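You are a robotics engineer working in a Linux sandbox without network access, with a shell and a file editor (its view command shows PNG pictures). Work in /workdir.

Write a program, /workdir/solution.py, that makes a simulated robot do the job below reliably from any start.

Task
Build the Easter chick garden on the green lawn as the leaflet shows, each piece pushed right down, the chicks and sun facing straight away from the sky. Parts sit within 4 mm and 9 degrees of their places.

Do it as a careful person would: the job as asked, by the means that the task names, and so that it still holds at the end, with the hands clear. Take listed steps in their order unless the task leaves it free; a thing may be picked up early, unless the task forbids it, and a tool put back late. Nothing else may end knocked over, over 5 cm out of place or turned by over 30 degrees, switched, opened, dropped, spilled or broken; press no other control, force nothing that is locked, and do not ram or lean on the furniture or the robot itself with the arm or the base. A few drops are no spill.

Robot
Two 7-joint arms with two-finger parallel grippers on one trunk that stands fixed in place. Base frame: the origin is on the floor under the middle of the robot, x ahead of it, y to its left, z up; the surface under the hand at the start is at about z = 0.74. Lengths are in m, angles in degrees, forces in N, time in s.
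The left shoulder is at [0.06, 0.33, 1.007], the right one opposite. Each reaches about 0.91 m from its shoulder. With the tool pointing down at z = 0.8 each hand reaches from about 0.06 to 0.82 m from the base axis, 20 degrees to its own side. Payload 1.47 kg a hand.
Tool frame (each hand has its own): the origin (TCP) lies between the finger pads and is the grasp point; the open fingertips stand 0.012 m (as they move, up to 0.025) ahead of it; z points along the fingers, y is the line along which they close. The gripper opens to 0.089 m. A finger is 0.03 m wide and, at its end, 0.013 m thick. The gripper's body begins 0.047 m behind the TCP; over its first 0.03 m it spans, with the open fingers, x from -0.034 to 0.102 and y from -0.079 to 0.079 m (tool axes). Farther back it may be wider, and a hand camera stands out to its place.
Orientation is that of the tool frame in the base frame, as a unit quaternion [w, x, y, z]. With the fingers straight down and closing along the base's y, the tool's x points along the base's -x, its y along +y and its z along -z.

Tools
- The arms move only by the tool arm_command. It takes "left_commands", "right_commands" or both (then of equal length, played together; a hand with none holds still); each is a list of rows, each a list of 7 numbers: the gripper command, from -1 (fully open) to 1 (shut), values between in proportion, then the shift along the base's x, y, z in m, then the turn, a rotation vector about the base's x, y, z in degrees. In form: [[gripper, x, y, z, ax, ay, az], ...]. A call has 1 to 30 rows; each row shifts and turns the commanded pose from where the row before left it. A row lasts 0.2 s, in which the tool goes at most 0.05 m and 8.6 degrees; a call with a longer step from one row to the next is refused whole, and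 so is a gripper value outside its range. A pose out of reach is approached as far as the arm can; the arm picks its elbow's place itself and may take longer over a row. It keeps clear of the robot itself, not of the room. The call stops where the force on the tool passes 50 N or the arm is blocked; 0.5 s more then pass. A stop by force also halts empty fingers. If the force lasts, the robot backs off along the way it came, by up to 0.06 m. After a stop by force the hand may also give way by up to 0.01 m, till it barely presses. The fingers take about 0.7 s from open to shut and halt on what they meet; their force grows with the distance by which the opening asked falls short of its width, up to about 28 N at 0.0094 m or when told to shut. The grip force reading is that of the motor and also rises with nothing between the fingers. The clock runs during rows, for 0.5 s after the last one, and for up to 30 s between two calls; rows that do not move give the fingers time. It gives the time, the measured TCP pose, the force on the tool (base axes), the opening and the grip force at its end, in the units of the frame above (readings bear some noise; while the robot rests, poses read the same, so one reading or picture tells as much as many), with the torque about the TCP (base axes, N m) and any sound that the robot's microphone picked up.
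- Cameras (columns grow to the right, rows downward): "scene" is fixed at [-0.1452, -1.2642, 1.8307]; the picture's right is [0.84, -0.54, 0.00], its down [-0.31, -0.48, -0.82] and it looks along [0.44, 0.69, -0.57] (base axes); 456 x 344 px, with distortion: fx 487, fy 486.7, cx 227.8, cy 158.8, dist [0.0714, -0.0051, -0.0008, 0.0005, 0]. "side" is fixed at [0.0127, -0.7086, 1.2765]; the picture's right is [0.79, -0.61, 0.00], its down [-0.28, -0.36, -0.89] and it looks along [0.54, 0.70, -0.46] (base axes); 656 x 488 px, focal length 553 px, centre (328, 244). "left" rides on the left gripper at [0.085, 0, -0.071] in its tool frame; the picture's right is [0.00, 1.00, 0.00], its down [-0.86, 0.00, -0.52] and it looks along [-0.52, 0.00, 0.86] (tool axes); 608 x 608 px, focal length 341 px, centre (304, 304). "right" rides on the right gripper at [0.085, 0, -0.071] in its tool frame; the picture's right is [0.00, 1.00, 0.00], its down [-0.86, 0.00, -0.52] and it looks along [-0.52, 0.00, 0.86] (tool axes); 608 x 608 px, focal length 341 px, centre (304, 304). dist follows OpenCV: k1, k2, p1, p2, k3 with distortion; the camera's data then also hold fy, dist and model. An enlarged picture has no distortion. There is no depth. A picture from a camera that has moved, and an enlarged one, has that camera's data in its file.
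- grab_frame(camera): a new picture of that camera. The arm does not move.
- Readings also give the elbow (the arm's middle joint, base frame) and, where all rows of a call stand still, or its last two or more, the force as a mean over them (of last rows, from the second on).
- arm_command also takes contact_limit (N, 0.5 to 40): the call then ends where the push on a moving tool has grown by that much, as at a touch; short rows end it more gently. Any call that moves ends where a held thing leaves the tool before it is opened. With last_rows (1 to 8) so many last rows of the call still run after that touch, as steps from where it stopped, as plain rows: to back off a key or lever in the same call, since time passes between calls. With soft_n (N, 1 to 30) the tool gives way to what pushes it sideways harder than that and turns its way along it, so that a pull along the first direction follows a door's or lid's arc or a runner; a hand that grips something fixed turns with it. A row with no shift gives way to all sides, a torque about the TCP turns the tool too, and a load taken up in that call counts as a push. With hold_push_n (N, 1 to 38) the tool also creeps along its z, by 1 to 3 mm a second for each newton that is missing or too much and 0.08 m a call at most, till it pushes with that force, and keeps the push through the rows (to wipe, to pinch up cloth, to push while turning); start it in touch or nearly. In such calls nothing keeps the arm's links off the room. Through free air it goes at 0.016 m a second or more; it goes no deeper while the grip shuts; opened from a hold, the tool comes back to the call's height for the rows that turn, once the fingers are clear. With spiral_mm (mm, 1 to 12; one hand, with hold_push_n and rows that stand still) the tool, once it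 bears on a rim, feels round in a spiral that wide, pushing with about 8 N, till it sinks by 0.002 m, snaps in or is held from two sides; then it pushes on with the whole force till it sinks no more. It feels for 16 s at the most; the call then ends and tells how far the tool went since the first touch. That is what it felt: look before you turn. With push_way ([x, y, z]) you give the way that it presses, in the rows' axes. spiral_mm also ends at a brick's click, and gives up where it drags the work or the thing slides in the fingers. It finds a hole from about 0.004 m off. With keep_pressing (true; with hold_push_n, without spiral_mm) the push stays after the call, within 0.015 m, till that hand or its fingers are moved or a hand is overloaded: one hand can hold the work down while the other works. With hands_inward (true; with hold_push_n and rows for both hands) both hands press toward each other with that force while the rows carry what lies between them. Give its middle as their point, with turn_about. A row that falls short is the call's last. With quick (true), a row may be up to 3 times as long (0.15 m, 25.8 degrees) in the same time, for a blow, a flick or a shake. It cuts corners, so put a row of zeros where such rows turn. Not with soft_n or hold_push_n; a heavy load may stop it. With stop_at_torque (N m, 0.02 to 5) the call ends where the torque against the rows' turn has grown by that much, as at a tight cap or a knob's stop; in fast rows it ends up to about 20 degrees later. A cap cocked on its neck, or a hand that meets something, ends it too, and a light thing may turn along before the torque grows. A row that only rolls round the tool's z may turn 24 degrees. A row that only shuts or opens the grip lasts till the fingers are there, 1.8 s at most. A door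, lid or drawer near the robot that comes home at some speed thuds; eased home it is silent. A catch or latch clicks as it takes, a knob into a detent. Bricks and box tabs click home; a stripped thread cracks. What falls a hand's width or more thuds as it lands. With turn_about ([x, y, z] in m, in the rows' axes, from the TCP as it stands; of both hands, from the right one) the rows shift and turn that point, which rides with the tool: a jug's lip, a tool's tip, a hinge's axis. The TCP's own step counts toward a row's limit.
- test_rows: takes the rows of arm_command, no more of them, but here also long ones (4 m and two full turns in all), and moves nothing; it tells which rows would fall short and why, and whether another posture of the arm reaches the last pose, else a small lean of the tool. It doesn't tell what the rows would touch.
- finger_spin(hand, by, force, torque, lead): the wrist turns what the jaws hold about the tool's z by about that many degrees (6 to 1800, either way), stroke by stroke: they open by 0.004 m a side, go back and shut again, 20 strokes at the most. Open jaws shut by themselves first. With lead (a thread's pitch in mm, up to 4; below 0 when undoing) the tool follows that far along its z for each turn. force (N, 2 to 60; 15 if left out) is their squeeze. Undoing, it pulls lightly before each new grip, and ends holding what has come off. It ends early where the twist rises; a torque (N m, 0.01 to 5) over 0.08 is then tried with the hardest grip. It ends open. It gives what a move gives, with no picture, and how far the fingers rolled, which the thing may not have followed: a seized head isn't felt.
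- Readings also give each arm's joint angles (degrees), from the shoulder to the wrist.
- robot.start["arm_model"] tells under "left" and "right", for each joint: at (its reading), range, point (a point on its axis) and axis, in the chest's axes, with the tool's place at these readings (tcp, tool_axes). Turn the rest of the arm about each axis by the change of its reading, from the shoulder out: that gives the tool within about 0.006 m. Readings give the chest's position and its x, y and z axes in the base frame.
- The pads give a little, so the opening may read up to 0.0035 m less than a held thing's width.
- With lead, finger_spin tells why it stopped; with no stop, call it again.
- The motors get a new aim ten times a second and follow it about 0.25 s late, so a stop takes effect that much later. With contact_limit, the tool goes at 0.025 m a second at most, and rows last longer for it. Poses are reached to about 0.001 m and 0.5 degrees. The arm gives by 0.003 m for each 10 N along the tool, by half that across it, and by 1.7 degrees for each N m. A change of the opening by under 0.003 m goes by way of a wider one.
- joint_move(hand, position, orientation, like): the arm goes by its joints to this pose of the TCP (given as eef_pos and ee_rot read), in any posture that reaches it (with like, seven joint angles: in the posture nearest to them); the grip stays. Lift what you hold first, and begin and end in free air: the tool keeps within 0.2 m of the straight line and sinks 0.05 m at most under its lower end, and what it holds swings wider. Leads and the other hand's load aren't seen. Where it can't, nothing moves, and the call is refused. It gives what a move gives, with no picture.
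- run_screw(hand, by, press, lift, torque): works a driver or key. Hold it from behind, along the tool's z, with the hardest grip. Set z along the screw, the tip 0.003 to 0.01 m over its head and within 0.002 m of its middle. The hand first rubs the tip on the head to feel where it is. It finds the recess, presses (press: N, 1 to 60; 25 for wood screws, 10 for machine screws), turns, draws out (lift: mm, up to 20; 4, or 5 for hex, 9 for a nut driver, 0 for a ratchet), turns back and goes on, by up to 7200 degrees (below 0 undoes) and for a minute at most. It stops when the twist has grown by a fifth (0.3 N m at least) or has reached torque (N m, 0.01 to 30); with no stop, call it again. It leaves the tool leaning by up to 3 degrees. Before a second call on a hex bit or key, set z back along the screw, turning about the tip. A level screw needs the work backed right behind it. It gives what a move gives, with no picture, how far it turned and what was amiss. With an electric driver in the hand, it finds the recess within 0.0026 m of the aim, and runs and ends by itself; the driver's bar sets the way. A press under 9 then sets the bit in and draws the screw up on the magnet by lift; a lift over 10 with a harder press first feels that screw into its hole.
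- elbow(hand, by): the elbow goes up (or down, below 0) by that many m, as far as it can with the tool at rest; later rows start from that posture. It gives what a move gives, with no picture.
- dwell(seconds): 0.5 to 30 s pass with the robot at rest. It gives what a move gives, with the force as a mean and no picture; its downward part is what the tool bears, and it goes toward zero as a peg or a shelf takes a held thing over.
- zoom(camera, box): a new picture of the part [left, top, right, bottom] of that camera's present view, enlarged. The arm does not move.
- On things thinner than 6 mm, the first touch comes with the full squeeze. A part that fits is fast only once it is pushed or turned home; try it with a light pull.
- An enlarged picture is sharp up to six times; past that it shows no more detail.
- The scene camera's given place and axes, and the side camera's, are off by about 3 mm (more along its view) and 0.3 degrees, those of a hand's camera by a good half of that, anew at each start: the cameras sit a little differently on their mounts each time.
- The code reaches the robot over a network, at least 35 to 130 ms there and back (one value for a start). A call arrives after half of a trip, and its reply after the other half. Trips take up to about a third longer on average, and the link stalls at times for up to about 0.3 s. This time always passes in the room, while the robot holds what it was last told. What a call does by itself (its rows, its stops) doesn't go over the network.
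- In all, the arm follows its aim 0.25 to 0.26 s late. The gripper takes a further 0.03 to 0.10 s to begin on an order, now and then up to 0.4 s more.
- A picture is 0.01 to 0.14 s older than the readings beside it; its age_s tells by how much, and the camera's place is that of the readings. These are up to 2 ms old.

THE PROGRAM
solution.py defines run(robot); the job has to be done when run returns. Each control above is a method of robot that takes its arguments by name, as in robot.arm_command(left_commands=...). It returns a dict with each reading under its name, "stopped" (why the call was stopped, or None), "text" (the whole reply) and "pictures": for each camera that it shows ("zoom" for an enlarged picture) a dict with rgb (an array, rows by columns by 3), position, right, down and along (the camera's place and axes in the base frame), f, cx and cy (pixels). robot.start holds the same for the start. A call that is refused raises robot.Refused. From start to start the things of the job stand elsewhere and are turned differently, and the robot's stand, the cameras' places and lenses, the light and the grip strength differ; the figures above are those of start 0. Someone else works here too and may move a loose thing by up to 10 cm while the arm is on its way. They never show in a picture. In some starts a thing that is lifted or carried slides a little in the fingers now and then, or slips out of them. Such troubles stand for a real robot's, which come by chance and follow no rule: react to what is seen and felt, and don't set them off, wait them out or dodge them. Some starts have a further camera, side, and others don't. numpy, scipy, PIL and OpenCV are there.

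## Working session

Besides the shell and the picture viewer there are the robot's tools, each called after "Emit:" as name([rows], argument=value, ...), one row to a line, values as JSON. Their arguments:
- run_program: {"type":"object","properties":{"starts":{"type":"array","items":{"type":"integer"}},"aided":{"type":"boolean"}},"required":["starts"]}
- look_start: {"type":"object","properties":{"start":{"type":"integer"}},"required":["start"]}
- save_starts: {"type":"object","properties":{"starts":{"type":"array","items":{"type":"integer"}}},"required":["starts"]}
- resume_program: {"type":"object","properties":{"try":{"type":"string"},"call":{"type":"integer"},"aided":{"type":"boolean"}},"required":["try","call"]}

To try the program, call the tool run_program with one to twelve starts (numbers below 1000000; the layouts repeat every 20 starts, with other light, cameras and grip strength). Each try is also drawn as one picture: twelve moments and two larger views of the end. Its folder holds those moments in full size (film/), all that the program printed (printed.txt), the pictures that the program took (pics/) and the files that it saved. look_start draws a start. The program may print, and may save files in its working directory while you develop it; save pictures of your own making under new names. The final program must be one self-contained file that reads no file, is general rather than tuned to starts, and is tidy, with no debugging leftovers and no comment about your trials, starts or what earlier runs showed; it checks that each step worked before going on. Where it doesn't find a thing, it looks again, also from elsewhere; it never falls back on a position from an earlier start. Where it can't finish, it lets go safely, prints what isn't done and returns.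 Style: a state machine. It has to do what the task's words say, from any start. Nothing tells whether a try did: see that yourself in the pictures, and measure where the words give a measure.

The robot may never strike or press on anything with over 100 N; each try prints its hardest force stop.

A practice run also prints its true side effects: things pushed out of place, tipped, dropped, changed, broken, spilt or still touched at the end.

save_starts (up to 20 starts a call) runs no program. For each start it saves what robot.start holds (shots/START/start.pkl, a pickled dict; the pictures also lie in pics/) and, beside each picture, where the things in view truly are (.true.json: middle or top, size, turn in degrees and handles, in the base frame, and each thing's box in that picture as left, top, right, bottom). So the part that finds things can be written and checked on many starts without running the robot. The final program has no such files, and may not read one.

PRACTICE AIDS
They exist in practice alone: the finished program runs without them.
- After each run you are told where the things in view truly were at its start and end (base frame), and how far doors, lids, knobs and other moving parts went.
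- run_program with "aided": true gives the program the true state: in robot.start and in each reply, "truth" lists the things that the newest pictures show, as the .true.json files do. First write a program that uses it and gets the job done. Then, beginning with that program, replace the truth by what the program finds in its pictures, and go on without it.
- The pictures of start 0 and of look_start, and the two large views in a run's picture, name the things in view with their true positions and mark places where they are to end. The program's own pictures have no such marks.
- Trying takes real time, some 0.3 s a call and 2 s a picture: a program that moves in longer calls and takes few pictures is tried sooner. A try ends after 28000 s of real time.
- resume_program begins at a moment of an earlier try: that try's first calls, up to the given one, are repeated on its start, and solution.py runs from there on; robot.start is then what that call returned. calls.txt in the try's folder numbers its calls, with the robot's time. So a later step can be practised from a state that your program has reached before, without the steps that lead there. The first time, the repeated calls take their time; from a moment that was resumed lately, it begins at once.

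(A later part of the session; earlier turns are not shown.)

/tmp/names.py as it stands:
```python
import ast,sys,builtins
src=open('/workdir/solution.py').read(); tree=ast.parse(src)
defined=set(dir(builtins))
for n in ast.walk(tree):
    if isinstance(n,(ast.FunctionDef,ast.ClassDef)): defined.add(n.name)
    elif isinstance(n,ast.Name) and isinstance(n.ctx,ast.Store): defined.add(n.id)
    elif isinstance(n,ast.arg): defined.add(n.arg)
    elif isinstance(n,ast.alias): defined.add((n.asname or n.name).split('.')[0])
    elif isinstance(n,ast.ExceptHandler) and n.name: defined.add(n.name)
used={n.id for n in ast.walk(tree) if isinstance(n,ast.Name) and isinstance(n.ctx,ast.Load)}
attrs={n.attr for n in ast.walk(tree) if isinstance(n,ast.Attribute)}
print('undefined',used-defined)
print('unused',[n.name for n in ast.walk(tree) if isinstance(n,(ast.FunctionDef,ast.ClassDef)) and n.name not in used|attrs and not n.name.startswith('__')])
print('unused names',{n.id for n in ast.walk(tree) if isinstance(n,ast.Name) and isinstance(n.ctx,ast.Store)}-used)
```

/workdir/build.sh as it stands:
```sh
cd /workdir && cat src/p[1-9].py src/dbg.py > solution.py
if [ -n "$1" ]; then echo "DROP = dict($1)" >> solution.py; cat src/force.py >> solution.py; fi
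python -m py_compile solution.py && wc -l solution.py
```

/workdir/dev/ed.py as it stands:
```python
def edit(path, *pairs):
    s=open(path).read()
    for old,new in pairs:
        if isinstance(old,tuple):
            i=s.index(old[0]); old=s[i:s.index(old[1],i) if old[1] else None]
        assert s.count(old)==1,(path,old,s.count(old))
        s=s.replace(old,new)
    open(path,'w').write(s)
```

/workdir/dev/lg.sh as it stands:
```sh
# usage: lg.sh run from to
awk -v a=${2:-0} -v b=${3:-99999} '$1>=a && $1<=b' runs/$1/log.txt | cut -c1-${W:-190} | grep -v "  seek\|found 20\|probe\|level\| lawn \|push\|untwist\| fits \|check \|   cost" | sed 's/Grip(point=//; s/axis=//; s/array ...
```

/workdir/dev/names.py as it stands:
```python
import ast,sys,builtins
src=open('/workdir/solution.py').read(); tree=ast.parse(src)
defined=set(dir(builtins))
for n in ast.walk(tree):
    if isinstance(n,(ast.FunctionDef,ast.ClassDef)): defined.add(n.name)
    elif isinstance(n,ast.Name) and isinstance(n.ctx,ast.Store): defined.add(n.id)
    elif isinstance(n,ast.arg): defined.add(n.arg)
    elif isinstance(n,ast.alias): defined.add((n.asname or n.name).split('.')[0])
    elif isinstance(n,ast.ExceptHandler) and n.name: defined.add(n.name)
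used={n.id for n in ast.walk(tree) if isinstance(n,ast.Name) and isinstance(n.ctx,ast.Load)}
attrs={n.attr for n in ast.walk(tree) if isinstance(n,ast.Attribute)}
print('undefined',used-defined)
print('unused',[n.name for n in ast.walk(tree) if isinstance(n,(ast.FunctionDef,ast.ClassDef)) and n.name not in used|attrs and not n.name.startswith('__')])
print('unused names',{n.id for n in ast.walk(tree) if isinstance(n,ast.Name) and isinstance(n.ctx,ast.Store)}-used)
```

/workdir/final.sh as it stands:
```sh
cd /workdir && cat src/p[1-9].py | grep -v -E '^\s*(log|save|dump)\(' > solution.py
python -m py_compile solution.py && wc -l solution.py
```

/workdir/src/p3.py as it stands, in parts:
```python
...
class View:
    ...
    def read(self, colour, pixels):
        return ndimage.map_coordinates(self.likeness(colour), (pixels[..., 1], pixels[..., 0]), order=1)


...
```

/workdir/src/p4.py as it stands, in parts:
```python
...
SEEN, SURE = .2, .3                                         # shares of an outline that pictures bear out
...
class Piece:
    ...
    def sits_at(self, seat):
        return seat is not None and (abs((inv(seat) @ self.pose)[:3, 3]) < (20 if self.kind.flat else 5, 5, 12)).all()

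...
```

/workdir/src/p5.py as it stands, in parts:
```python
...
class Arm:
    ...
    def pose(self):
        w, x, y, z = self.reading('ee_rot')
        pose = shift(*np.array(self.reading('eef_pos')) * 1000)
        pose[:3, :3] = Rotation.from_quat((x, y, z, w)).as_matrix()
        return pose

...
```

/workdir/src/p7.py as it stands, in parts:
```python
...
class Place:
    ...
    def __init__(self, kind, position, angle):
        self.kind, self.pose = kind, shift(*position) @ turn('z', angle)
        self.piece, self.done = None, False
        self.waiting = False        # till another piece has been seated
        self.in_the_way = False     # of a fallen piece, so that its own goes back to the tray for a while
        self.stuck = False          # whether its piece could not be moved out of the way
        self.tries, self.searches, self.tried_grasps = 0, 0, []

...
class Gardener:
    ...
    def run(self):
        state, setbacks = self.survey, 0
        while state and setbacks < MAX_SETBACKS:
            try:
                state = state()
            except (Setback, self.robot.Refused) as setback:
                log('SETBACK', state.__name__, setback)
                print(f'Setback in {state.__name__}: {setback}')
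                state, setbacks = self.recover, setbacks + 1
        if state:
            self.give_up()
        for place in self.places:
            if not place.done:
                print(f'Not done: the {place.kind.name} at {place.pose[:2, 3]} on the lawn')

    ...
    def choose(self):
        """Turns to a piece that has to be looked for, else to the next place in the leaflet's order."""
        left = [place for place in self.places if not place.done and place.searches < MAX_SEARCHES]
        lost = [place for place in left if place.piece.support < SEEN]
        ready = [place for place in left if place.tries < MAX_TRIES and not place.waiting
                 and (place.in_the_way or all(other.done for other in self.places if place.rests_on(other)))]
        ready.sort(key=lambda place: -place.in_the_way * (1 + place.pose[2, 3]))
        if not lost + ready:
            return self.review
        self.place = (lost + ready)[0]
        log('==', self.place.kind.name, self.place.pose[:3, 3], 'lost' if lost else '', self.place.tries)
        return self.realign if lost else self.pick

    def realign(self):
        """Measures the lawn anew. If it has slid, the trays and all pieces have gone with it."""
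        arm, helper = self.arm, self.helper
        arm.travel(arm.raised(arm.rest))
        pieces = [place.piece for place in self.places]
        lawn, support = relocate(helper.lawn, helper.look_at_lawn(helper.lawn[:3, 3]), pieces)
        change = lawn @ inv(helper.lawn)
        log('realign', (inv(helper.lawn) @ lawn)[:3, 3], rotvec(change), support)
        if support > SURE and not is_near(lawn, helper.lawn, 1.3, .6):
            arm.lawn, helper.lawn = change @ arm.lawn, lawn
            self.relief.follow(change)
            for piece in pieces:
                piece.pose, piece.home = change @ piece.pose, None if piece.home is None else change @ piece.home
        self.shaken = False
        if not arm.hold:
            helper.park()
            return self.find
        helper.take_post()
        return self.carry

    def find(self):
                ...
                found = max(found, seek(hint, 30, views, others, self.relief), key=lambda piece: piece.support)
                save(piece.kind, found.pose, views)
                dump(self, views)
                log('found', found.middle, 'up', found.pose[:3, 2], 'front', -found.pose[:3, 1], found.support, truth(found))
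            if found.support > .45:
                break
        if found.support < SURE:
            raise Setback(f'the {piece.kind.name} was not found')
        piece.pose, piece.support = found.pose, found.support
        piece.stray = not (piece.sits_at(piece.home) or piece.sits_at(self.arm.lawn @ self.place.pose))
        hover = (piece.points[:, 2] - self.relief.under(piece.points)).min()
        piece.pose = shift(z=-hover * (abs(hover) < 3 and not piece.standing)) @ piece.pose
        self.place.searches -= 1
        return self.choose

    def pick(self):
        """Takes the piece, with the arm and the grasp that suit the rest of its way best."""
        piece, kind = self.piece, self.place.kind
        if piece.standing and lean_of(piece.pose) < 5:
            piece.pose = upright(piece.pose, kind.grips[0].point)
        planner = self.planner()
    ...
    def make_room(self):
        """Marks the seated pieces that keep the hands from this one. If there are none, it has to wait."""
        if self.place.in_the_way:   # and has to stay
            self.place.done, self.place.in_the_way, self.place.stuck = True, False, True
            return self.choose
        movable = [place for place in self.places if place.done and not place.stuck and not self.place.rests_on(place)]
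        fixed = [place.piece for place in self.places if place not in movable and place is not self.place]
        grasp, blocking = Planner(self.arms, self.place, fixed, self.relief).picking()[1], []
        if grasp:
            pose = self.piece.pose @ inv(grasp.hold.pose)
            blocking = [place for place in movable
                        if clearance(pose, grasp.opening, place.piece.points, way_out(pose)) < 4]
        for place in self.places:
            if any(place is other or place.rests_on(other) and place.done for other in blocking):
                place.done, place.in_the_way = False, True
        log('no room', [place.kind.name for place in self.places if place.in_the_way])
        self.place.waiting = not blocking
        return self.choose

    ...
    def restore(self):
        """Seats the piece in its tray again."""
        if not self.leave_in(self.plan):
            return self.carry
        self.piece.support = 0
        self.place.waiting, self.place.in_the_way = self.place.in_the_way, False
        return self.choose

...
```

Emit:
run_program(starts=[84,85,86,87], aided=true)

```text
start 84: the program ran to its end; ended at 1765 s after 589 calls; force stops 0; side effects: none; picture: runs/024_start84/film.png
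truly, at the start (base frame, m): sky backdrop middle [0.58, 0.367, 0.822], turned 0.0 degrees; foam sun middle [0.71, 0.215, 0.825], turned -90.0 degrees; picket panel middle [0.655, 0.321, 0.787], turned 0.0 degrees; picket panel middle [0.505, 0.321, 0.787], turned 0.0 degrees; picket panel middle [0.655, 0.276, 0.787], turned 0.0 degrees; picket panel middle [0.505, 0.276, 0.787], turned 0.0 degrees; card wicket middle [0.639, 0.215, 0.787], turned -90.0 degrees; raffia nest middle [0.55, 0.212, 0.772], turned -90.0 degrees; striped egg middle [0.46, 0.212, 0.783], turned -90.0 degrees; foam tulip middle [0.456, -0.405, 0.787], turned -90.0 degrees; foam tulip middle [0.58, -0.405, 0.787], turned -90.0 degrees; foam tulip middle [0.704, -0.405, 0.787], turned -90.0 degrees; foam tulip middle [0.518, -0.405, 0.787], turned -90.0 degrees; foam tulip middle [0.642, -0.405, 0.787], turned -90.0 degrees; chick body middle [0.471, -0.261, 0.783], turned -70.0 degrees; chick head middle [0.466, -0.337, 0.776], turned -120.0 degrees
truly, at the end (base frame, m): sky backdrop middle [0.642, -0.026, 0.835], turned -90.0 degrees; foam sun middle [0.612, -0.133, 0.838], turned -90.0 degrees; picket panel middle [0.539, -0.173, 0.8], turned 0.0 degrees; picket panel middle [0.448, -0.112, 0.8], turned -90.0 degrees; picket panel middle [0.54, 0.123, 0.8], turned -180.0 degrees; picket panel middle [0.447, 0.063, 0.8], turned 90.0 degrees; card wicket middle [0.639, 0.215, 0.787], turned -90.0 degrees; raffia nest middle [0.55, 0.213, 0.772], turned -97.0 degrees; striped egg middle [0.46, 0.212, 0.783], turned -90.0 degrees; foam tulip middle [0.456, -0.405, 0.787], turned -90.0 degrees; foam tulip middle [0.605, 0.035, 0.8], turned -90.0 degrees; foam tulip middle [0.704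, -0.405, 0.787], turned -90.0 degrees; foam tulip middle [0.518, -0.405, 0.787], turned -90.0 degrees; foam tulip middle [0.605, 0.087, 0.8], turned -98.0 degrees; chick body middle [0.471, -0.261, 0.783], turned -70.0 degrees; chick head middle [0.466, -0.337, 0.776], turned -120.0 degrees
Setback in carry: forced
Setback in carry: forced
Setback in carry: forced
Setback in carry: forced
undone []
end 1764.8 setbacks ['forced', 'forced', 'forced', 'forced']

start 85: the program ran to its end; ended at 3600 s after 1184 calls; force stops 0; side effects: none; picture: runs/024_start85/film.png
truly, at the start (base frame, m): sky backdrop middle [0.58, 0.367, 0.822], turned 0.0 degrees; foam sun middle [0.71, 0.215, 0.825], turned -90.0 degrees; picket panel middle [0.655, 0.321, 0.787], turned 0.0 degrees; picket panel middle [0.505, 0.321, 0.787], turned 0.0 degrees; picket panel middle [0.655, 0.276, 0.787], turned 0.0 degrees; picket panel middle [0.505, 0.276, 0.787], turned 0.0 degrees; card wicket middle [0.639, 0.215, 0.787], turned -90.0 degrees; raffia nest middle [0.55, 0.212, 0.772], turned -90.0 degrees; striped egg middle [0.46, 0.212, 0.783], turned -90.0 degrees; foam tulip middle [0.456, -0.405, 0.787], turned -90.0 degrees; foam tulip middle [0.58, -0.405, 0.787], turned -90.0 degrees; foam tulip middle [0.704, -0.405, 0.787], turned -90.0 degrees; foam tulip middle [0.518, -0.405, 0.787], turned -90.0 degrees; foam tulip middle [0.642, -0.405, 0.787], turned -90.0 degrees; chick body middle [0.471, -0.261, 0.783], turned -70.0 degrees; chick head middle [0.466, -0.337, 0.776], turned -120.0 degrees
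truly, at the end (base frame, m): sky backdrop middle [0.643, -0.026, 0.835], turned -90.0 degrees; foam sun middle [0.613, -0.133, 0.838], turned -90.0 degrees; picket panel middle [0.54, -0.174, 0.8], turned 0.0 degrees; picket panel middle [0.447, -0.114, 0.8], turned 90.0 degrees; picket panel middle [0.539, 0.123, 0.8], turned -180.0 degrees; picket panel middle [0.447, 0.062, 0.8], turned 90.0 degrees; card wicket middle [0.64, 0.215, 0.787], turned -90.0 degrees; raffia nest middle [0.55, 0.213, 0.772], turned -88.0 degrees; striped egg middle [0.46, 0.212, 0.783], turned -89.0 degrees; foam tulip middle [0.456, -0.405, 0.787], turned -90.0 degrees; foam tulip middle [0.607, 0.036, 0.8], turned -70.0 degrees; foam tulip middle [0.704, -0.405, 0.787], turned -90.0 degrees; foam tulip middle [0.518, -0.405, 0.787], turned -90.0 degrees; foam tulip middle [0.607, 0.085, 0.8], turned -102.0 degrees; chick body middle [0.472, -0.261, 0.783], turned -70.0 degrees; chick head middle [0.466, -0.337, 0.776], turned -120.0 degrees
Setback in carry: forced
Setback in carry: forced
Setback in pick: the piece has left the fingers
Setback in carry: forced
Setback in carry: forced
Setback in pick: the fingers did not close on the piece as they should
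Setback in inspect: the piece has left the fingers
Setback in find: the fence panel was not found
undone []
end 3599.4 setbacks ['forced', 'forced', 'the piece has left the fingers', 'forced', 'forced', 'the fingers did not close on the piece as they sho', 'the piece has left the fingers', 'the fence panel was not found']

start 86: the program ran to its end; ended at 1680 s after 568 calls; force stops 0; side effects: none; picture: runs/024_start86/film.png
truly, at the start (base frame, m): sky backdrop middle [0.58, 0.367, 0.822], turned 0.0 degrees; foam sun middle [0.71, 0.215, 0.825], turned -90.0 degrees; picket panel middle [0.655, 0.321, 0.787], turned 0.0 degrees; picket panel middle [0.505, 0.321, 0.787], turned 0.0 degrees; picket panel middle [0.655, 0.276, 0.787], turned 0.0 degrees; picket panel middle [0.505, 0.276, 0.787], turned 0.0 degrees; card wicket middle [0.639, 0.215, 0.787], turned -90.0 degrees; raffia nest middle [0.55, 0.212, 0.772], turned -90.0 degrees; striped egg middle [0.46, 0.212, 0.783], turned -90.0 degrees; foam tulip middle [0.456, -0.405, 0.787], turned -90.0 degrees; foam tulip middle [0.58, -0.405, 0.787], turned -90.0 degrees; foam tulip middle [0.704, -0.405, 0.787], turned -90.0 degrees; foam tulip middle [0.518, -0.405, 0.787], turned -90.0 degrees; foam tulip middle [0.642, -0.405, 0.787], turned -90.0 degrees; chick body middle [0.471, -0.261, 0.783], turned -70.0 degrees; chick head middle [0.466, -0.337, 0.776], turned -120.0 degrees
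truly, at the end (base frame, m): sky backdrop middle [0.643, -0.024, 0.835], turned -90.0 degrees; foam sun middle [0.613, -0.133, 0.838], turned -90.0 degrees; picket panel middle [0.539, -0.172, 0.8], turned -180.0 degrees; picket panel middle [0.447, -0.112, 0.8], turned -90.0 degrees; picket panel middle [0.539, 0.125, 0.8], turned -180.0 degrees; picket panel middle [0.448, 0.064, 0.8], turned -90.0 degrees; card wicket middle [0.639, 0.216, 0.787], turned -90.0 degrees; raffia nest middle [0.55, 0.213, 0.772], turned -90.0 degrees; striped egg middle [0.46, 0.212, 0.783], turned -90.0 degrees; foam tulip middle [0.456, -0.405, 0.787], turned -90.0 degrees; foam tulip middle [0.607, 0.038, 0.8], turned -90.0 degrees; foam tulip middle [0.704, -0.404, 0.787], turned -90.0 degrees; foam tulip middle [0.518, -0.404, 0.787], turned -90.0 degrees; foam tulip middle [0.604, 0.088, 0.8], turned -90.0 degrees; chick body middle [0.471, -0.261, 0.783], turned -70.0 degrees; chick head middle [0.466, -0.337, 0.776], turned -120.0 degrees
Setback in carry: forced
Setback in pick: the piece has left the fingers
Setback in carry: forced
Setback in carry: forced
Setback in carry: forced
undone []
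end 1679.8 setbacks ['forced', 'the piece has left the fingers', 'forced', 'forced', 'forced']

start 87: the program ran to its end; ended at 2308 s after 773 calls; force stops 0; side effects: none; picture: runs/024_start87/film.png
truly, at the start (base frame, m): sky backdrop middle [0.58, 0.367, 0.822], turned 0.0 degrees; foam sun middle [0.71, 0.215, 0.825], turned -90.0 degrees; picket panel middle [0.655, 0.321, 0.787], turned 0.0 degrees; picket panel middle [0.505, 0.321, 0.787], turned 0.0 degrees; picket panel middle [0.655, 0.276, 0.787], turned 0.0 degrees; picket panel middle [0.505, 0.276, 0.787], turned 0.0 degrees; card wicket middle [0.639, 0.215, 0.787], turned -90.0 degrees; raffia nest middle [0.55, 0.212, 0.772], turned -90.0 degrees; striped egg middle [0.46, 0.212, 0.783], turned -90.0 degrees; foam tulip middle [0.456, -0.405, 0.787], turned -90.0 degrees; foam tulip middle [0.58, -0.405, 0.787], turned -90.0 degrees; foam tulip middle [0.704, -0.405, 0.787], turned -90.0 degrees; foam tulip middle [0.518, -0.405, 0.787], turned -90.0 degrees; foam tulip middle [0.642, -0.405, 0.787], turned -90.0 degrees; chick body middle [0.471, -0.261, 0.783], turned -70.0 degrees; chick head middle [0.466, -0.337, 0.776], turned -120.0 degrees
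truly, at the end (base frame, m): sky backdrop middle [0.58, 0.366, 0.822], turned 0.0 degrees; foam sun middle [0.614, -0.133, 0.838], turned -90.0 degrees; picket panel middle [0.601, 0.144, 0.774], turned 0.0 degrees; picket panel middle [0.448, -0.112, 0.8], turned -90.0 degrees; picket panel middle [0.656, 0.277, 0.787], turned 180.0 degrees; picket panel middle [0.448, 0.064, 0.8], turned -90.0 degrees; card wicket middle [0.639, 0.216, 0.787], turned -90.0 degrees; raffia nest middle [0.551, 0.213, 0.772], turned -90.0 degrees; striped egg middle [0.46, 0.213, 0.783], turned -90.0 degrees; foam tulip middle [0.456, -0.404, 0.787], turned -90.0 degrees; foam tulip middle [0.581, -0.405, 0.787], turned -90.0 degrees; foam tulip middle [0.704, -0.404, 0.787], turned -90.0 degrees; foam tulip middle [0.518, -0.404, 0.787], turned -90.0 degrees; foam tulip middle [0.642, -0.406, 0.787], turned -72.0 degrees; chick body middle [0.472, -0.261, 0.783], turned -70.0 degrees; chick head middle [0.466, -0.337, 0.776], turned -120.0 degrees
Setback in carry: forced
Setback in carry: forced
Setback in carry: forced
Setback in carry: forced
undone [3, 4, 5, 18, 19]
end 2307.5 setbacks ['forced', 'forced', 'forced', 'forced']
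```

```bash
cd /workdir; W=150 sh dev/lg.sh 024_start87 | awk '/FORCED/{n++} n>=3' | grep -v "realign\|SETBACK\| gap \|carry insert" | cut -c1-140 | head -70
```

```text
 859 #321 FORCED DROP fence panel 0.64 [539. 179.4 999.4]
 863 #324 == fence panel [-148. -5. 0.] lost 1
 971 #354 found [535.7 182.7 788.4] up [0.4 0.8 0.4] front [ 0.3 0.3 -0.9] 0.74 true [-0.7 0.3 0.6] yaw -175 tilt 68
 971 #354 == fence panel [-148. -5. 0.] 1
 1017 #358 pick left cost 31.44 heading 146.06 lean 40.55 (39.2, 0, 19.5), (0, 0, 1), width=71, risk=13.066666666666668) True seen Tr
 1028 #364 ground 2.98 70.6 [-0.3, -2.5, 0.4]
 1032 #367 carry hand_over [1000.0, inf, inf, 43.7] False
 1048 #369 hand over [81.6, -27.5, -78.7, 120.7, 9.4, 62.9, -137.2] [13.2, 24.0, 7.5, 91.4, 65.9, 80.4, -35.5] (-39, 0, 43.5), (0, 1,
 1054 #373 at [-0.3 0. -0.3] _elbow: [0.2251, -0.2466, 1.2388] right joints allow a turn about the tool's z of: [210.0, -140.0] chest positi
 1127 #410 == fence panel [148. -5. 0.] 0
 1141 #413 pick left cost 0.0 heading 179.77 lean 25.0 (0, 0, 43.5), (0, 1, 0), width=3, risk=0) False seen True [ 0. -2. -0.] 0.43
 1157 #422 FORCED DROP fence panel -0.0 [593.5 160.9 996.7]
 1160 #425 == fence panel [148. -5. 0.] lost 1
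 1271 #455 found [601.9 142.9 776.8] up [-0. -0.5 0.8] front [0.1 0.8 0.5] 0.77 true [-0.9 0.1 1.2] yaw 180 tilt 33
 1271 #455 == fence panel [148. -5. 0.] 1
 1271 #455 no room ['sky', 'red tulip', 'purple tulip', 'fence panel']
 1271 #455 == sky [ 0. 98. 0.] 1
 1319 #460 pick left cost 0.0 heading 90.17 lean 35.0 (0, 0, 108), (0, 1, 0), width=5, risk=0) False seen True [0. 1. 0.] 0.74
 1330 #467 carry restore [1000.0, inf, 48.7, inf] False
 1394 #509 == sky [ 0. 98. 0.] lost 2
 1492 #537 found [580.5 365.7 821.1] up [-0. -0. 1.] front [-0. -1. -0.] 0.91 true [-0.5 0.3 0.9] yaw 0 tilt 0
 1492 #537 == red tulip [-112. 60. 0.] 1
 1530 #540 pick right cost 0.0 heading -89.67 lean 25.0 (0, 0, 43.5), ([-1., 0., 0.]), width=22, risk=0) False seen True [ 1.5
 1540 #546 carry restore [1000.0, inf, 46.6, inf] False
 1560 #554 == red tulip [-112. 60. 0.] lost 2
 1649 #582 found [ 641.8 -406.9 787.2] up [ 0. -0.1 1. ] front [-0.2 1. 0.1] 0.92 true [ 0.2 0.9 -0.2] yaw 97 tilt 4
 1649 #582 == fence panel [148. -5. 0.] lost 1
 1759 #612 found [602. 143.2 776.7] up [-0. -0.5 0.8] front [-0.1 -0.8 -0.6] 0.77 true [-1. -0.2 1.3] yaw -0 tilt 33
 1759 #612 == purple tulip [-62. 62. 0.] 1
 1798 #615 pick right cost 0.0 heading -164.93 lean 15.0 (0, 0, 43.5), ([-0.3, 1. , 0. ]), width=22, risk=0) False seen True [
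 1807 #621 carry restore [1000.0, inf, 45.9, inf] False
 1827 #629 == purple tulip [-62. 62. 0.] lost 2
 1921 #659 found [ 580.7 -406.2 787.6] up [ 0. -0. 1.] front [-0.6 -0.8 -0. ] 0.93 true [ 0.3 1.2 -0.6] yaw -52 tilt 2
 1921 #659 == fence panel [-148. -5. 0.] 2
 1942 #662 pick left cost 0.0 heading 179.66 lean 0.0 (0, 0, 43.5), (0, 1, 0), width=3, risk=0) False seen True [ 0.4 0.9 -0. ] 0.54
 1953 #668 carry restore [1000.0, inf, 100.1, inf] False
 1974 #677 == fence panel [-148. -5. 0.] lost 3
 2076 #705 found [602.1 144.8 772.2] up [-0. -0.7 0.7] front [ 0. -0.7 -0.7] 0.77 true [-1.1 -0.8 1.8] yaw 0 tilt 44
 2076 #705 == fence panel [148. -5. 0.] lost 1
 2174 #735 found [602.5 140.5 769.7] up [-0. -0.6 0.8] front [-0. -0.8 -0.6] 0.33 true [-1.5 3.5 4.3] yaw 1 tilt 44
 2308 #773 found [602.5 140.5 769.7] up [-0. -0.6 0.8] front [-0. -0.8 -0.6] 0.33 true [-1.5 3.5 4.3] yaw 1 tilt 44
 2308 #773 == fence panel [148. -5. 0.] 1
 2308 #773 no room []
```

```bash
cd /workdir; cat > /tmp/e4.py <<'E'
exec(open('dev/ed.py').read())
edit('src/p7.py',
("""        self.stuck = False          # whether its piece could not be moved out of the way
""", """        self.stays = False          # no second try is made to get its piece out of the way
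        self.urgent = False         # others have been moved out of its way
"""),
("""        ready.sort(key=lambda place: -place.in_the_way * (1 + place.pose[2, 3]))
""", """        ready.sort(key=lambda place: (-place.in_the_way * (1 + place.pose[2, 3]), not place.urgent))
"""),
("""        piece.pose, piece.support = found.pose, found.support
        piece.stray = not (piece.sits_at(piece.home) or piece.sits_at(self.arm.lawn @ self.place.pose))
""", """        self.place.searches -= 1
        # Of several lost pieces that look alike, it is the one that was last known nearest.
        place = min((place for place in self.places if place.kind is piece.kind and place.piece.support < SEEN),
                    key=lambda place: norm(place.piece.middle - found.middle))
        piece = place.piece
        piece.pose, piece.support = found.pose, found.support
        piece.stray = not (piece.sits_at(piece.home) or piece.sits_at(self.arm.lawn @ place.pose))
"""),
("""@ piece.pose
        self.place.searches -= 1
""", """@ piece.pose
"""),
("""            self.place.done, self.place.in_the_way, self.place.stuck = True, False, True
""", """            self.place.done, self.place.in_the_way = True, False
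"""),
("place.done and not place.stuck and", "place.done and not place.stays and"),
("""                place.done, place.in_the_way = False, True
""", """                place.done, place.in_the_way, place.stays = False, True, True
"""),
("""        self.place.waiting = not blocking
""", """        self.place.waiting, self.place.urgent = not blocking, bool(blocking)
"""),
("""        self.piece.support = 0
        self.place.waiting, self.place.in_the_way = self.place.in_the_way, False
""", """        self.piece.support, self.place.in_the_way = 0, False
"""))
E
python /tmp/e4.py; grep -n "stuck\|in_the_way\|waiting" src/*.py | cut -c1-170; sh build.sh "only=(2,3,4,5,9,16,17,18,19),gap=2,panel=1"
```

```text
src/p6.py:149:        if self.place.in_the_way:
src/p6.py:254:            if self.place.in_the_way:
src/p7.py:14:        self.waiting = False        # till another piece has been seated
src/p7.py:15:        self.in_the_way = False     # of a fallen piece, so that its own goes back to the tray for a while
src/p7.py:209:        ready = [place for place in left if place.tries < MAX_TRIES and not place.waiting
src/p7.py:210:                 and (place.in_the_way or all(other.done for other in self.places if place.rests_on(other)))]
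src/p7.py:211:        ready.sort(key=lambda place: (-place.in_the_way * (1 + place.pose[2, 3]), not place.urgent))
src/p7.py:320:        if self.place.in_the_way:   # and has to stay
src/p7.py:321:            self.place.done, self.place.in_the_way = True, False
src/p7.py:332:                place.done, place.in_the_way, place.stays = False, True, True
src/p7.py:333:        log('no room', [place.kind.name for place in self.places if place.in_the_way])
src/p7.py:334:        self.place.waiting, self.place.urgent = not blocking, bool(blocking)
src/p7.py:397:        self.piece.support, self.place.in_the_way = 0, False
src/p7.py:459:            place.waiting = False
2067 solution.py
```

Emit:
run_program(starts=[87,88,89], aided=true)

```text
start 87: the program ran to its end; ended at 1410 s after 529 calls; force stops 0; side effects: none; picture: runs/025_start87/film.png
truly, at the start (base frame, m): sky backdrop middle [0.58, 0.367, 0.822], turned 0.0 degrees; foam sun middle [0.71, 0.215, 0.825], turned -90.0 degrees; picket panel middle [0.655, 0.321, 0.787], turned 0.0 degrees; picket panel middle [0.505, 0.321, 0.787], turned 0.0 degrees; picket panel middle [0.655, 0.276, 0.787], turned 0.0 degrees; picket panel middle [0.505, 0.276, 0.787], turned 0.0 degrees; card wicket middle [0.639, 0.215, 0.787], turned -90.0 degrees; raffia nest middle [0.55, 0.212, 0.772], turned -90.0 degrees; striped egg middle [0.46, 0.212, 0.783], turned -90.0 degrees; foam tulip middle [0.456, -0.405, 0.787], turned -90.0 degrees; foam tulip middle [0.58, -0.405, 0.787], turned -90.0 degrees; foam tulip middle [0.704, -0.405, 0.787], turned -90.0 degrees; foam tulip middle [0.518, -0.405, 0.787], turned -90.0 degrees; foam tulip middle [0.642, -0.405, 0.787], turned -90.0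 degrees; chick body middle [0.471, -0.261, 0.783], turned -70.0 degrees; chick head middle [0.466, -0.337, 0.776], turned -120.0 degrees
truly, at the end (base frame, m): sky backdrop middle [0.646, -0.023, 0.835], turned -90.0 degrees; foam sun middle [0.614, -0.132, 0.838], turned -90.0 degrees; picket panel middle [0.541, -0.172, 0.8], turned -180.0 degrees; picket panel middle [0.448, -0.112, 0.8], turned -90.0 degrees; picket panel middle [0.54, 0.124, 0.8], turned 0.0 degrees; picket panel middle [0.446, 0.063, 0.8], turned 90.0 degrees; card wicket middle [0.639, 0.216, 0.787], turned -90.0 degrees; raffia nest middle [0.55, 0.213, 0.772], turned -92.0 degrees; striped egg middle [0.46, 0.213, 0.783], turned -90.0 degrees; foam tulip middle [0.456, -0.405, 0.787], turned -90.0 degrees; foam tulip middle [0.607, 0.038, 0.8], turned -90.0 degrees; foam tulip middle [0.704, -0.404, 0.787], turned -90.0 degrees; foam tulip middle [0.518, -0.404, 0.787], turned -90.0 degrees; foam tulip middle [0.604, 0.088, 0.8], turned -90.0 degrees; chick body middle [0.471, -0.261, 0.783], turned -70.0 degrees; chick head middle [0.466, -0.337, 0.776], turned -120.0 degrees
Setback in carry: forced
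Setback in pick: the piece has left the fingers
Setback in carry: forced
Setback in carry: forced
Setback in carry: forced
undone []
end 1410.2 setbacks ['forced', 'the piece has left the fingers', 'forced', 'forced', 'forced']

start 88: the program ran to its end; ended at 1596 s after 593 calls; force stops 0; side effects: none; picture: runs/025_start88/film.png
truly, at the start (base frame, m): sky backdrop middle [0.58, 0.367, 0.822], turned 0.0 degrees; foam sun middle [0.71, 0.215, 0.825], turned -90.0 degrees; picket panel middle [0.655, 0.321, 0.787], turned 0.0 degrees; picket panel middle [0.505, 0.321, 0.787], turned 0.0 degrees; picket panel middle [0.655, 0.276, 0.787], turned 0.0 degrees; picket panel middle [0.505, 0.276, 0.787], turned 0.0 degrees; card wicket middle [0.639, 0.215, 0.787], turned -90.0 degrees; raffia nest middle [0.55, 0.212, 0.772], turned -90.0 degrees; striped egg middle [0.46, 0.212, 0.783], turned -90.0 degrees; foam tulip middle [0.456, -0.405, 0.787], turned -90.0 degrees; foam tulip middle [0.58, -0.405, 0.787], turned -90.0 degrees; foam tulip middle [0.704, -0.405, 0.787], turned -90.0 degrees; foam tulip middle [0.518, -0.405, 0.787], turned -90.0 degrees; foam tulip middle [0.642, -0.405, 0.787], turned -90.0 degrees; chick body middle [0.471, -0.261, 0.783], turned -70.0 degrees; chick head middle [0.466, -0.337, 0.776], turned -120.0 degrees
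truly, at the end (base frame, m): sky backdrop middle [0.643, -0.024, 0.835], turned -90.0 degrees; foam sun middle [0.613, -0.132, 0.838], turned -90.0 degrees; picket panel middle [0.54, -0.172, 0.8], turned 0.0 degrees; picket panel middle [0.448, -0.113, 0.8], turned -90.0 degrees; picket panel middle [0.541, 0.122, 0.8], turned 0.0 degrees; picket panel middle [0.446, 0.064, 0.8], turned -90.0 degrees; card wicket middle [0.639, 0.215, 0.787], turned -90.0 degrees; raffia nest middle [0.55, 0.213, 0.772], turned -90.0 degrees; striped egg middle [0.46, 0.212, 0.783], turned -90.0 degrees; foam tulip middle [0.456, -0.405, 0.787], turned -90.0 degrees; foam tulip middle [0.607, 0.038, 0.8], turned -90.0 degrees; foam tulip middle [0.704, -0.405, 0.787], turned -90.0 degrees; foam tulip middle [0.518, -0.405, 0.787], turned -90.0 degrees; foam tulip middle [0.605, 0.088, 0.8], turned -90.0 degrees; chick body middle [0.471, -0.261, 0.783], turned -70.0 degrees; chick head middle [0.466, -0.337, 0.776], turned -120.0 degrees
Setback in carry: forced
Setback in carry: forced
Setback in carry: forced
Setback in carry: forced
undone []
end 1596.3 setbacks ['forced', 'forced', 'forced', 'forced']

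start 89: the program ran to its end; ended at 1959 s after 720 calls; force stops 0; side effects: none; picture: runs/025_start89/film.png
truly, at the start (base frame, m): sky backdrop middle [0.58, 0.367, 0.822], turned 0.0 degrees; foam sun middle [0.71, 0.215, 0.825], turned -90.0 degrees; picket panel middle [0.655, 0.321, 0.787], turned 0.0 degrees; picket panel middle [0.505, 0.321, 0.787], turned 0.0 degrees; picket panel middle [0.655, 0.276, 0.787], turned 0.0 degrees; picket panel middle [0.505, 0.276, 0.787], turned 0.0 degrees; card wicket middle [0.639, 0.215, 0.787], turned -90.0 degrees; raffia nest middle [0.55, 0.212, 0.772], turned -90.0 degrees; striped egg middle [0.46, 0.212, 0.783], turned -90.0 degrees; foam tulip middle [0.456, -0.405, 0.787], turned -90.0 degrees; foam tulip middle [0.58, -0.405, 0.787], turned -90.0 degrees; foam tulip middle [0.704, -0.405, 0.787], turned -90.0 degrees; foam tulip middle [0.518, -0.405, 0.787], turned -90.0 degrees; foam tulip middle [0.642, -0.405, 0.787], turned -90.0 degrees; chick body middle [0.471, -0.261, 0.783], turned -70.0 degrees; chick head middle [0.466, -0.337, 0.776], turned -120.0 degrees
truly, at the end (base frame, m): sky backdrop middle [0.643, -0.024, 0.835], turned -90.0 degrees; foam sun middle [0.614, -0.133, 0.838], turned -90.0 degrees; picket panel middle [0.54, -0.173, 0.8], turned 0.0 degrees; picket panel middle [0.448, -0.113, 0.8], turned -90.0 degrees; picket panel middle [0.54, 0.124, 0.8], turned 0.0 degrees; picket panel middle [0.448, 0.063, 0.8], turned -90.0 degrees; card wicket middle [0.639, 0.215, 0.787], turned -90.0 degrees; raffia nest middle [0.55, 0.212, 0.772], turned -87.0 degrees; striped egg middle [0.46, 0.213, 0.783], turned -89.0 degrees; foam tulip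 middle [0.456, -0.405, 0.787], turned -90.0 degrees; foam tulip middle [0.608, 0.038, 0.8], turned -90.0 degrees; foam tulip middle [0.704, -0.405, 0.787], turned -90.0 degrees; foam tulip middle [0.518, -0.405, 0.787], turned -90.0 degrees; foam tulip middle [0.606, 0.088, 0.8], turned -90.0 degrees; chick body middle [0.471, -0.261, 0.783], turned -70.0 degrees; chick head middle [0.466, -0.337, 0.776], turned -120.0 degrees
Setback in carry: forced
Setback in carry: forced
Setback in carry: forced
Setback in carry: forced
undone []
end 1958.9 setbacks ['forced', 'forced', 'forced', 'forced']
```

```bash
cd /workdir; grep -H "no room" runs/025_*/log.txt runs/024_start8[456]/log.txt | cut -c1-140; for s in 87 88 89; do grep " == " runs/025_start$s/log.txt | grep -v lost | sed 's/.*== //; s/\[.*\]//; s/  */ /g' | tr '\n' ','; echo; done; cat dev/fake.py | head -50
```

```text
runs/025_start89/log.txt:  1159 #440 no room ['fence panel']
runs/024_start84/log.txt:  1023 #364 no room ['red tulip']
runs/024_start85/log.txt:   514 #211 no room ['red tulip']
runs/024_start85/log.txt:  1860 #627 no room ['fence panel', 'fence panel']
sun 0,sky 0,red tulip 0,purple tulip 0,chick body 0,fence panel 0,fence panel 1,fence panel 2,fence panel 0,fence panel 1,fence panel 0,fence panel 1,fence panel 0,fence panel 1,
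sun 0,sky 0,red tulip 0,purple tulip 0,chick body 0,fence panel 0,fence panel 1,fence panel 0,fence panel 1,fence panel 0,fence panel 1,fence panel 0,fence panel 1,fence panel 2,
sun 0,sky 0,red tulip 0,purple tulip 0,chick body 0,fence panel 0,fence panel 1,fence panel 0,fence panel 1,fence panel 0,fence panel 1,fence panel 0,fence panel 1,fence panel 2,fence panel 1,fence panel 3,fence panel 4,
from mock import *
import mock, traceback
pics=r.start['pictures']
class Fake:
    class Refused(Exception): pass
    def __init__(s):
        s.start=r.start; s.R={k:v for k,v in r.start.items() if k!='pictures'}; s.R['stopped']=None; s.h={'left':0.,'right':0.}; s.n=0
    def arm_command(s,left_commands=None,right_commands=None,**kw):
        s.R=dict(s.R); s.R['stopped']=None
        n,rows=('left',left_commands) if left_commands else ('right',right_commands); arm=G.arms[n=='right']; T=arm.pose
        assert 0<len(rows)<=30
        for row in rows:
            assert norm(row[1:4])<=.05 and norm(row[4:])<=8.6,row
            y0=yaw_of(T@DOWN); T[:3,:3]=spin(row[4:])[:3,:3]@T[:3,:3]; T[:3,3]+=np.array(row[1:4])*1000; s.h[n]+=wrap(yaw_of(T@DOWN)-y0); s.R['clock']+=.2
            if kw and arm.hold and (T@arm.hold.pose)[2,3]<(L@G.place.pose)[2,3] and sys._getframe(3).f_code.co_name=='push': s.R['stopped']='changed'; break
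        q=Rotation.from_matrix(T[:3,:3]).as_quat(); s.R[n+'_eef_pos']=T[:3,3]/1000; s.R[n+'_ee_rot']=[q[3],*q[:3]]
        s.R[n+'_joint angles']=[0]*6+[arm.side*(s.h[n]-arm.bearing(T))-185]
        f=sys._getframe(2); f=f.f_back if f.f_code.co_name=='work_fingers' else f; w=f.f_locals['hold'].grip.width if f.f_code.co_name=='take' else f.f_locals['width'] if f.f_code.co_name=='skim' else arm.hold.grip.width if arm.hold else 0
        s.R[n+'_finger_gap']=max(w,(1-rows[-1][0])*44.5)/1000; s.R['clock']+=.7
        return s.R
    def grab_frame(s,camera,box=None):
        arm=G.arms[camera=='right']; C=arm.pose@arm.lens; p=dict(pics[camera],position=C[:3,3]/1000,right=C[:3,0],down=C[:3,1],along=C[:3,2])
        return dict(pictures={camera:p,'zoom':p})
    zoom=grab_frame
F=Fake(); G=Gardener(F); S._R[0]=G.arms[0].link
S.match_lawn=lambda v:L; S.calibrate=lambda v,l:(L,np.eye(4),0.)
S.search=lambda k,v,l,o,c:[Piece(k,T,1,T) for k2,T in TRUE if k2 is k]
S.Relief=lambda *a:rel; _fit=S.fit
def fit_(solid,guess,*a): _fit(solid,guess,*a); return guess,.8
S.fit=fit_; _seek=S.seek; S.dump=lambda *a:0
def seek_(piece,reach,views,others,relief):
    if not F.n: _seek(piece,reach,views,others,relief); F.n=1
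    if piece.home is not None and norm(piece.pose[:2,3]-piece.home[:2,3])<1 and piece.pose[2,3]<770: return Piece(piece.kind,piece.pose,.8)
    if not piece.standing: return Piece(piece.kind,piece.pose,.8)
    T=shift(*((545,5) if not piece.kind.flat else (500,230)),0)@turn('z',-90)@turn('x',90 if piece.kind.flat or piece.kind is SUN else 60); pts=apply(T,piece.kind.solid.cloud)
    return Piece(piece.kind,shift(z=(rel.under(pts)-pts[:,2]).max())@T,.8)
S.seek=seek_; _rel=S.relocate; S.relocate=lambda l,v,p:(_rel(l,v,p),(shift(2,1)@l,.8))[1]
G.run(); os.system('grep -c . /tmp/log.txt; grep "no room\|carry\|hand over" /tmp/log.txt | grep -v "carry insert" | cut -c1-150'); print([p.done for p in G.places],F.R['clock'])
```

```bash
cd /workdir; cat > /tmp/e5.py <<'E'
exec(open('dev/ed.py').read())
edit('src/p7.py',
("""            except (Setback, self.robot.Refused) as setback:
""", """            except (Setback, self.robot.Refused, ValueError) as setback:   # the last: a fit without a solution
"""))
E
python /tmp/e5.py; cp -r src old/src_v6; sh final.sh; python dev/names.py; awk 'length>120{print FNR": "length}' solution.py; grep -n -i -E "\b(log|save|dump|truth|pickle|open|debug)\(|trial|start [0-9]|earlier|DROP\b" solution.py | cut -c1-150; grep -n "#" solution.py | grep -v "# ---" | sed 's/.*# //' | cut -c1-110 | tr '\n' '|'; tail -5 solution.py; md5sum solution.py
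```

```text
1934 solution.py
undefined set()
unused []
unused names {'spare_grips', 'stray', 'flat', '_'}
542:        trials = np.repeat(poses, 50, axis=0)
543:        steps = dice.normal(size=(len(trials), 6)) * dice.random((len(trials), 1)) * blur
545:        middles = trials[:, :3] @ middle + steps[:, :3]
546:        trials[:, :3, :3] = Rotation.from_rotvec(steps[:, 3:] * 3 / solid.radius).as_matrix() @ trials[:, :3, :3]
547:        trials[:, :3, 3] += middles - trials[:, :3] @ middle
548:        votes = rim_vote(solid, views, trials, blur).reshape(-1, 50)
549:        poses = trials[np.arange(0, len(trials), 50) + votes.argmax(1)]
560:    drop = np.maximum(like[:, :-8] + like[:, 2:-6] - like[:, 6:-2] - like[:, 8:], 0) / 2
562:    rating = drop * np.exp(-(steps / reach) ** 2 / 2)
564:    share = drop ** 2 * (abs(steps - peak[:, None]) <= 2) + 1e-9
565:    return pixels + outward * (share @ steps / share.sum(1))[:, None], drop[np.arange(len(drop)), rating.argmax(1)]
the colour of parts that pictures are not asked about|Where the fingers close, along what and on how much, and what it costs that the piece may not stay so.|what is thinner lies flat against the pads|for a piece that stands in a hole or slot|for one that does not|turn after which it looks the same; 0 if round|stands on a tab in a slot, not on a peg|The leaflet, step by step: piece, its place in the lawn's frame (the sky is toward +y), its turn.|above the board that they lie on|roughly, above the floor|Hue, how far it may be off, and the least saturation.|where the arms can get at things|how far a slab may be off a guess|shares of an outline that pictures bear out|below SEEN, it has to be looked for|where it stood on its tray|whether it is out of any hole or slot|from the shoulder to the wrist, with the elbow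 still bent|how far ahead the hands meet and show each other things|how far the empty hand comes and goes along its fingers|added to the piece's width|how the camera really sits|the lawn's pose as this arm measures it|it has stood up between the pads|it has squirmed|how far ahead of the tool's origin a grip's point comes to lie|how far to the side and short of that it may lie|a piece rises straight by the first, and may swerve by the second|the cost of a grip in which a piece is likely to squirm|a peg or tab that is in by this much keeps its piece standing|grounded: the fingertips go down to the surface|at each place|in vain, for each piece|in all|till another piece has been seated|of a fallen piece, so that its own goes back to the tray for a while|no second try is made to get its piece out of the way|others have been moved out of its way|the place being filled|the arm at work|what the last state has worked out for the next|at getting the held piece anywhere|whether the held piece may sit otherwise than thought|whether the lawn may have been pushed along|the last: a fit without a solution|Of several lost pieces that look alike, it is the one that was last known nearest.|and has to stay|                arm.park()


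def run(robot):
    Gardener(robot).run()
8f67b8463ed5f5e341b6588464e57469  solution.py
```

```bash
cd /workdir; sed -i 's/\btrials\b/variants/g' src/p3.py; python - <<'E'
exec(open('dev/ed.py').read())
edit('src/p3.py', ("""        variants[:, :3, :3] = Rotation.from_rotvec(steps[:, 3:] * 3 / solid.radius).as_matrix() @ variants[:, :3, :3]
""", """        turns = Rotation.from_rotvec(steps[:, 3:] * 3 / solid.radius).as_matrix()
        variants[:, :3, :3] = turns @ variants[:, :3, :3]
"""))
E
sh final.sh; python dev/names.py; awk 'length>120{print FNR": "length}' solution.py; sed -n '/^def climb/,/^def find_edges/p' solution.py; cp solution.py old/final_a.py; md5sum solution.py
```

```text
1935 solution.py
undefined set()
unused []
unused names {'_', 'flat', 'spare_grips', 'stray'}
def climb(solid, views, poses, blurs):
    """Moves each pose by ever smaller random steps to a better vote; gives the poses, the best first."""
    dice, middle = np.random.default_rng(0), np.r_[solid.middle, 1]
    for blur in np.repeat(blurs, 3).tolist():
        variants = np.repeat(poses, 50, axis=0)
        steps = dice.normal(size=(len(variants), 6)) * dice.random((len(variants), 1)) * blur
        steps[::50] = 0
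        middles = variants[:, :3] @ middle + steps[:, :3]
        turns = Rotation.from_rotvec(steps[:, 3:] * 3 / solid.radius).as_matrix()
        variants[:, :3, :3] = turns @ variants[:, :3, :3]
        variants[:, :3, 3] += middles - variants[:, :3] @ middle
        votes = rim_vote(solid, views, variants, blur).reshape(-1, 50)
        poses = variants[np.arange(0, len(variants), 50) + votes.argmax(1)]
    return poses[np.argsort(-votes.max(1))]


def find_edges(view, pixels, outward, colours, reach):
9c0a18c4e340c58d4ec90bda9f8a0d6e  solution.py
```

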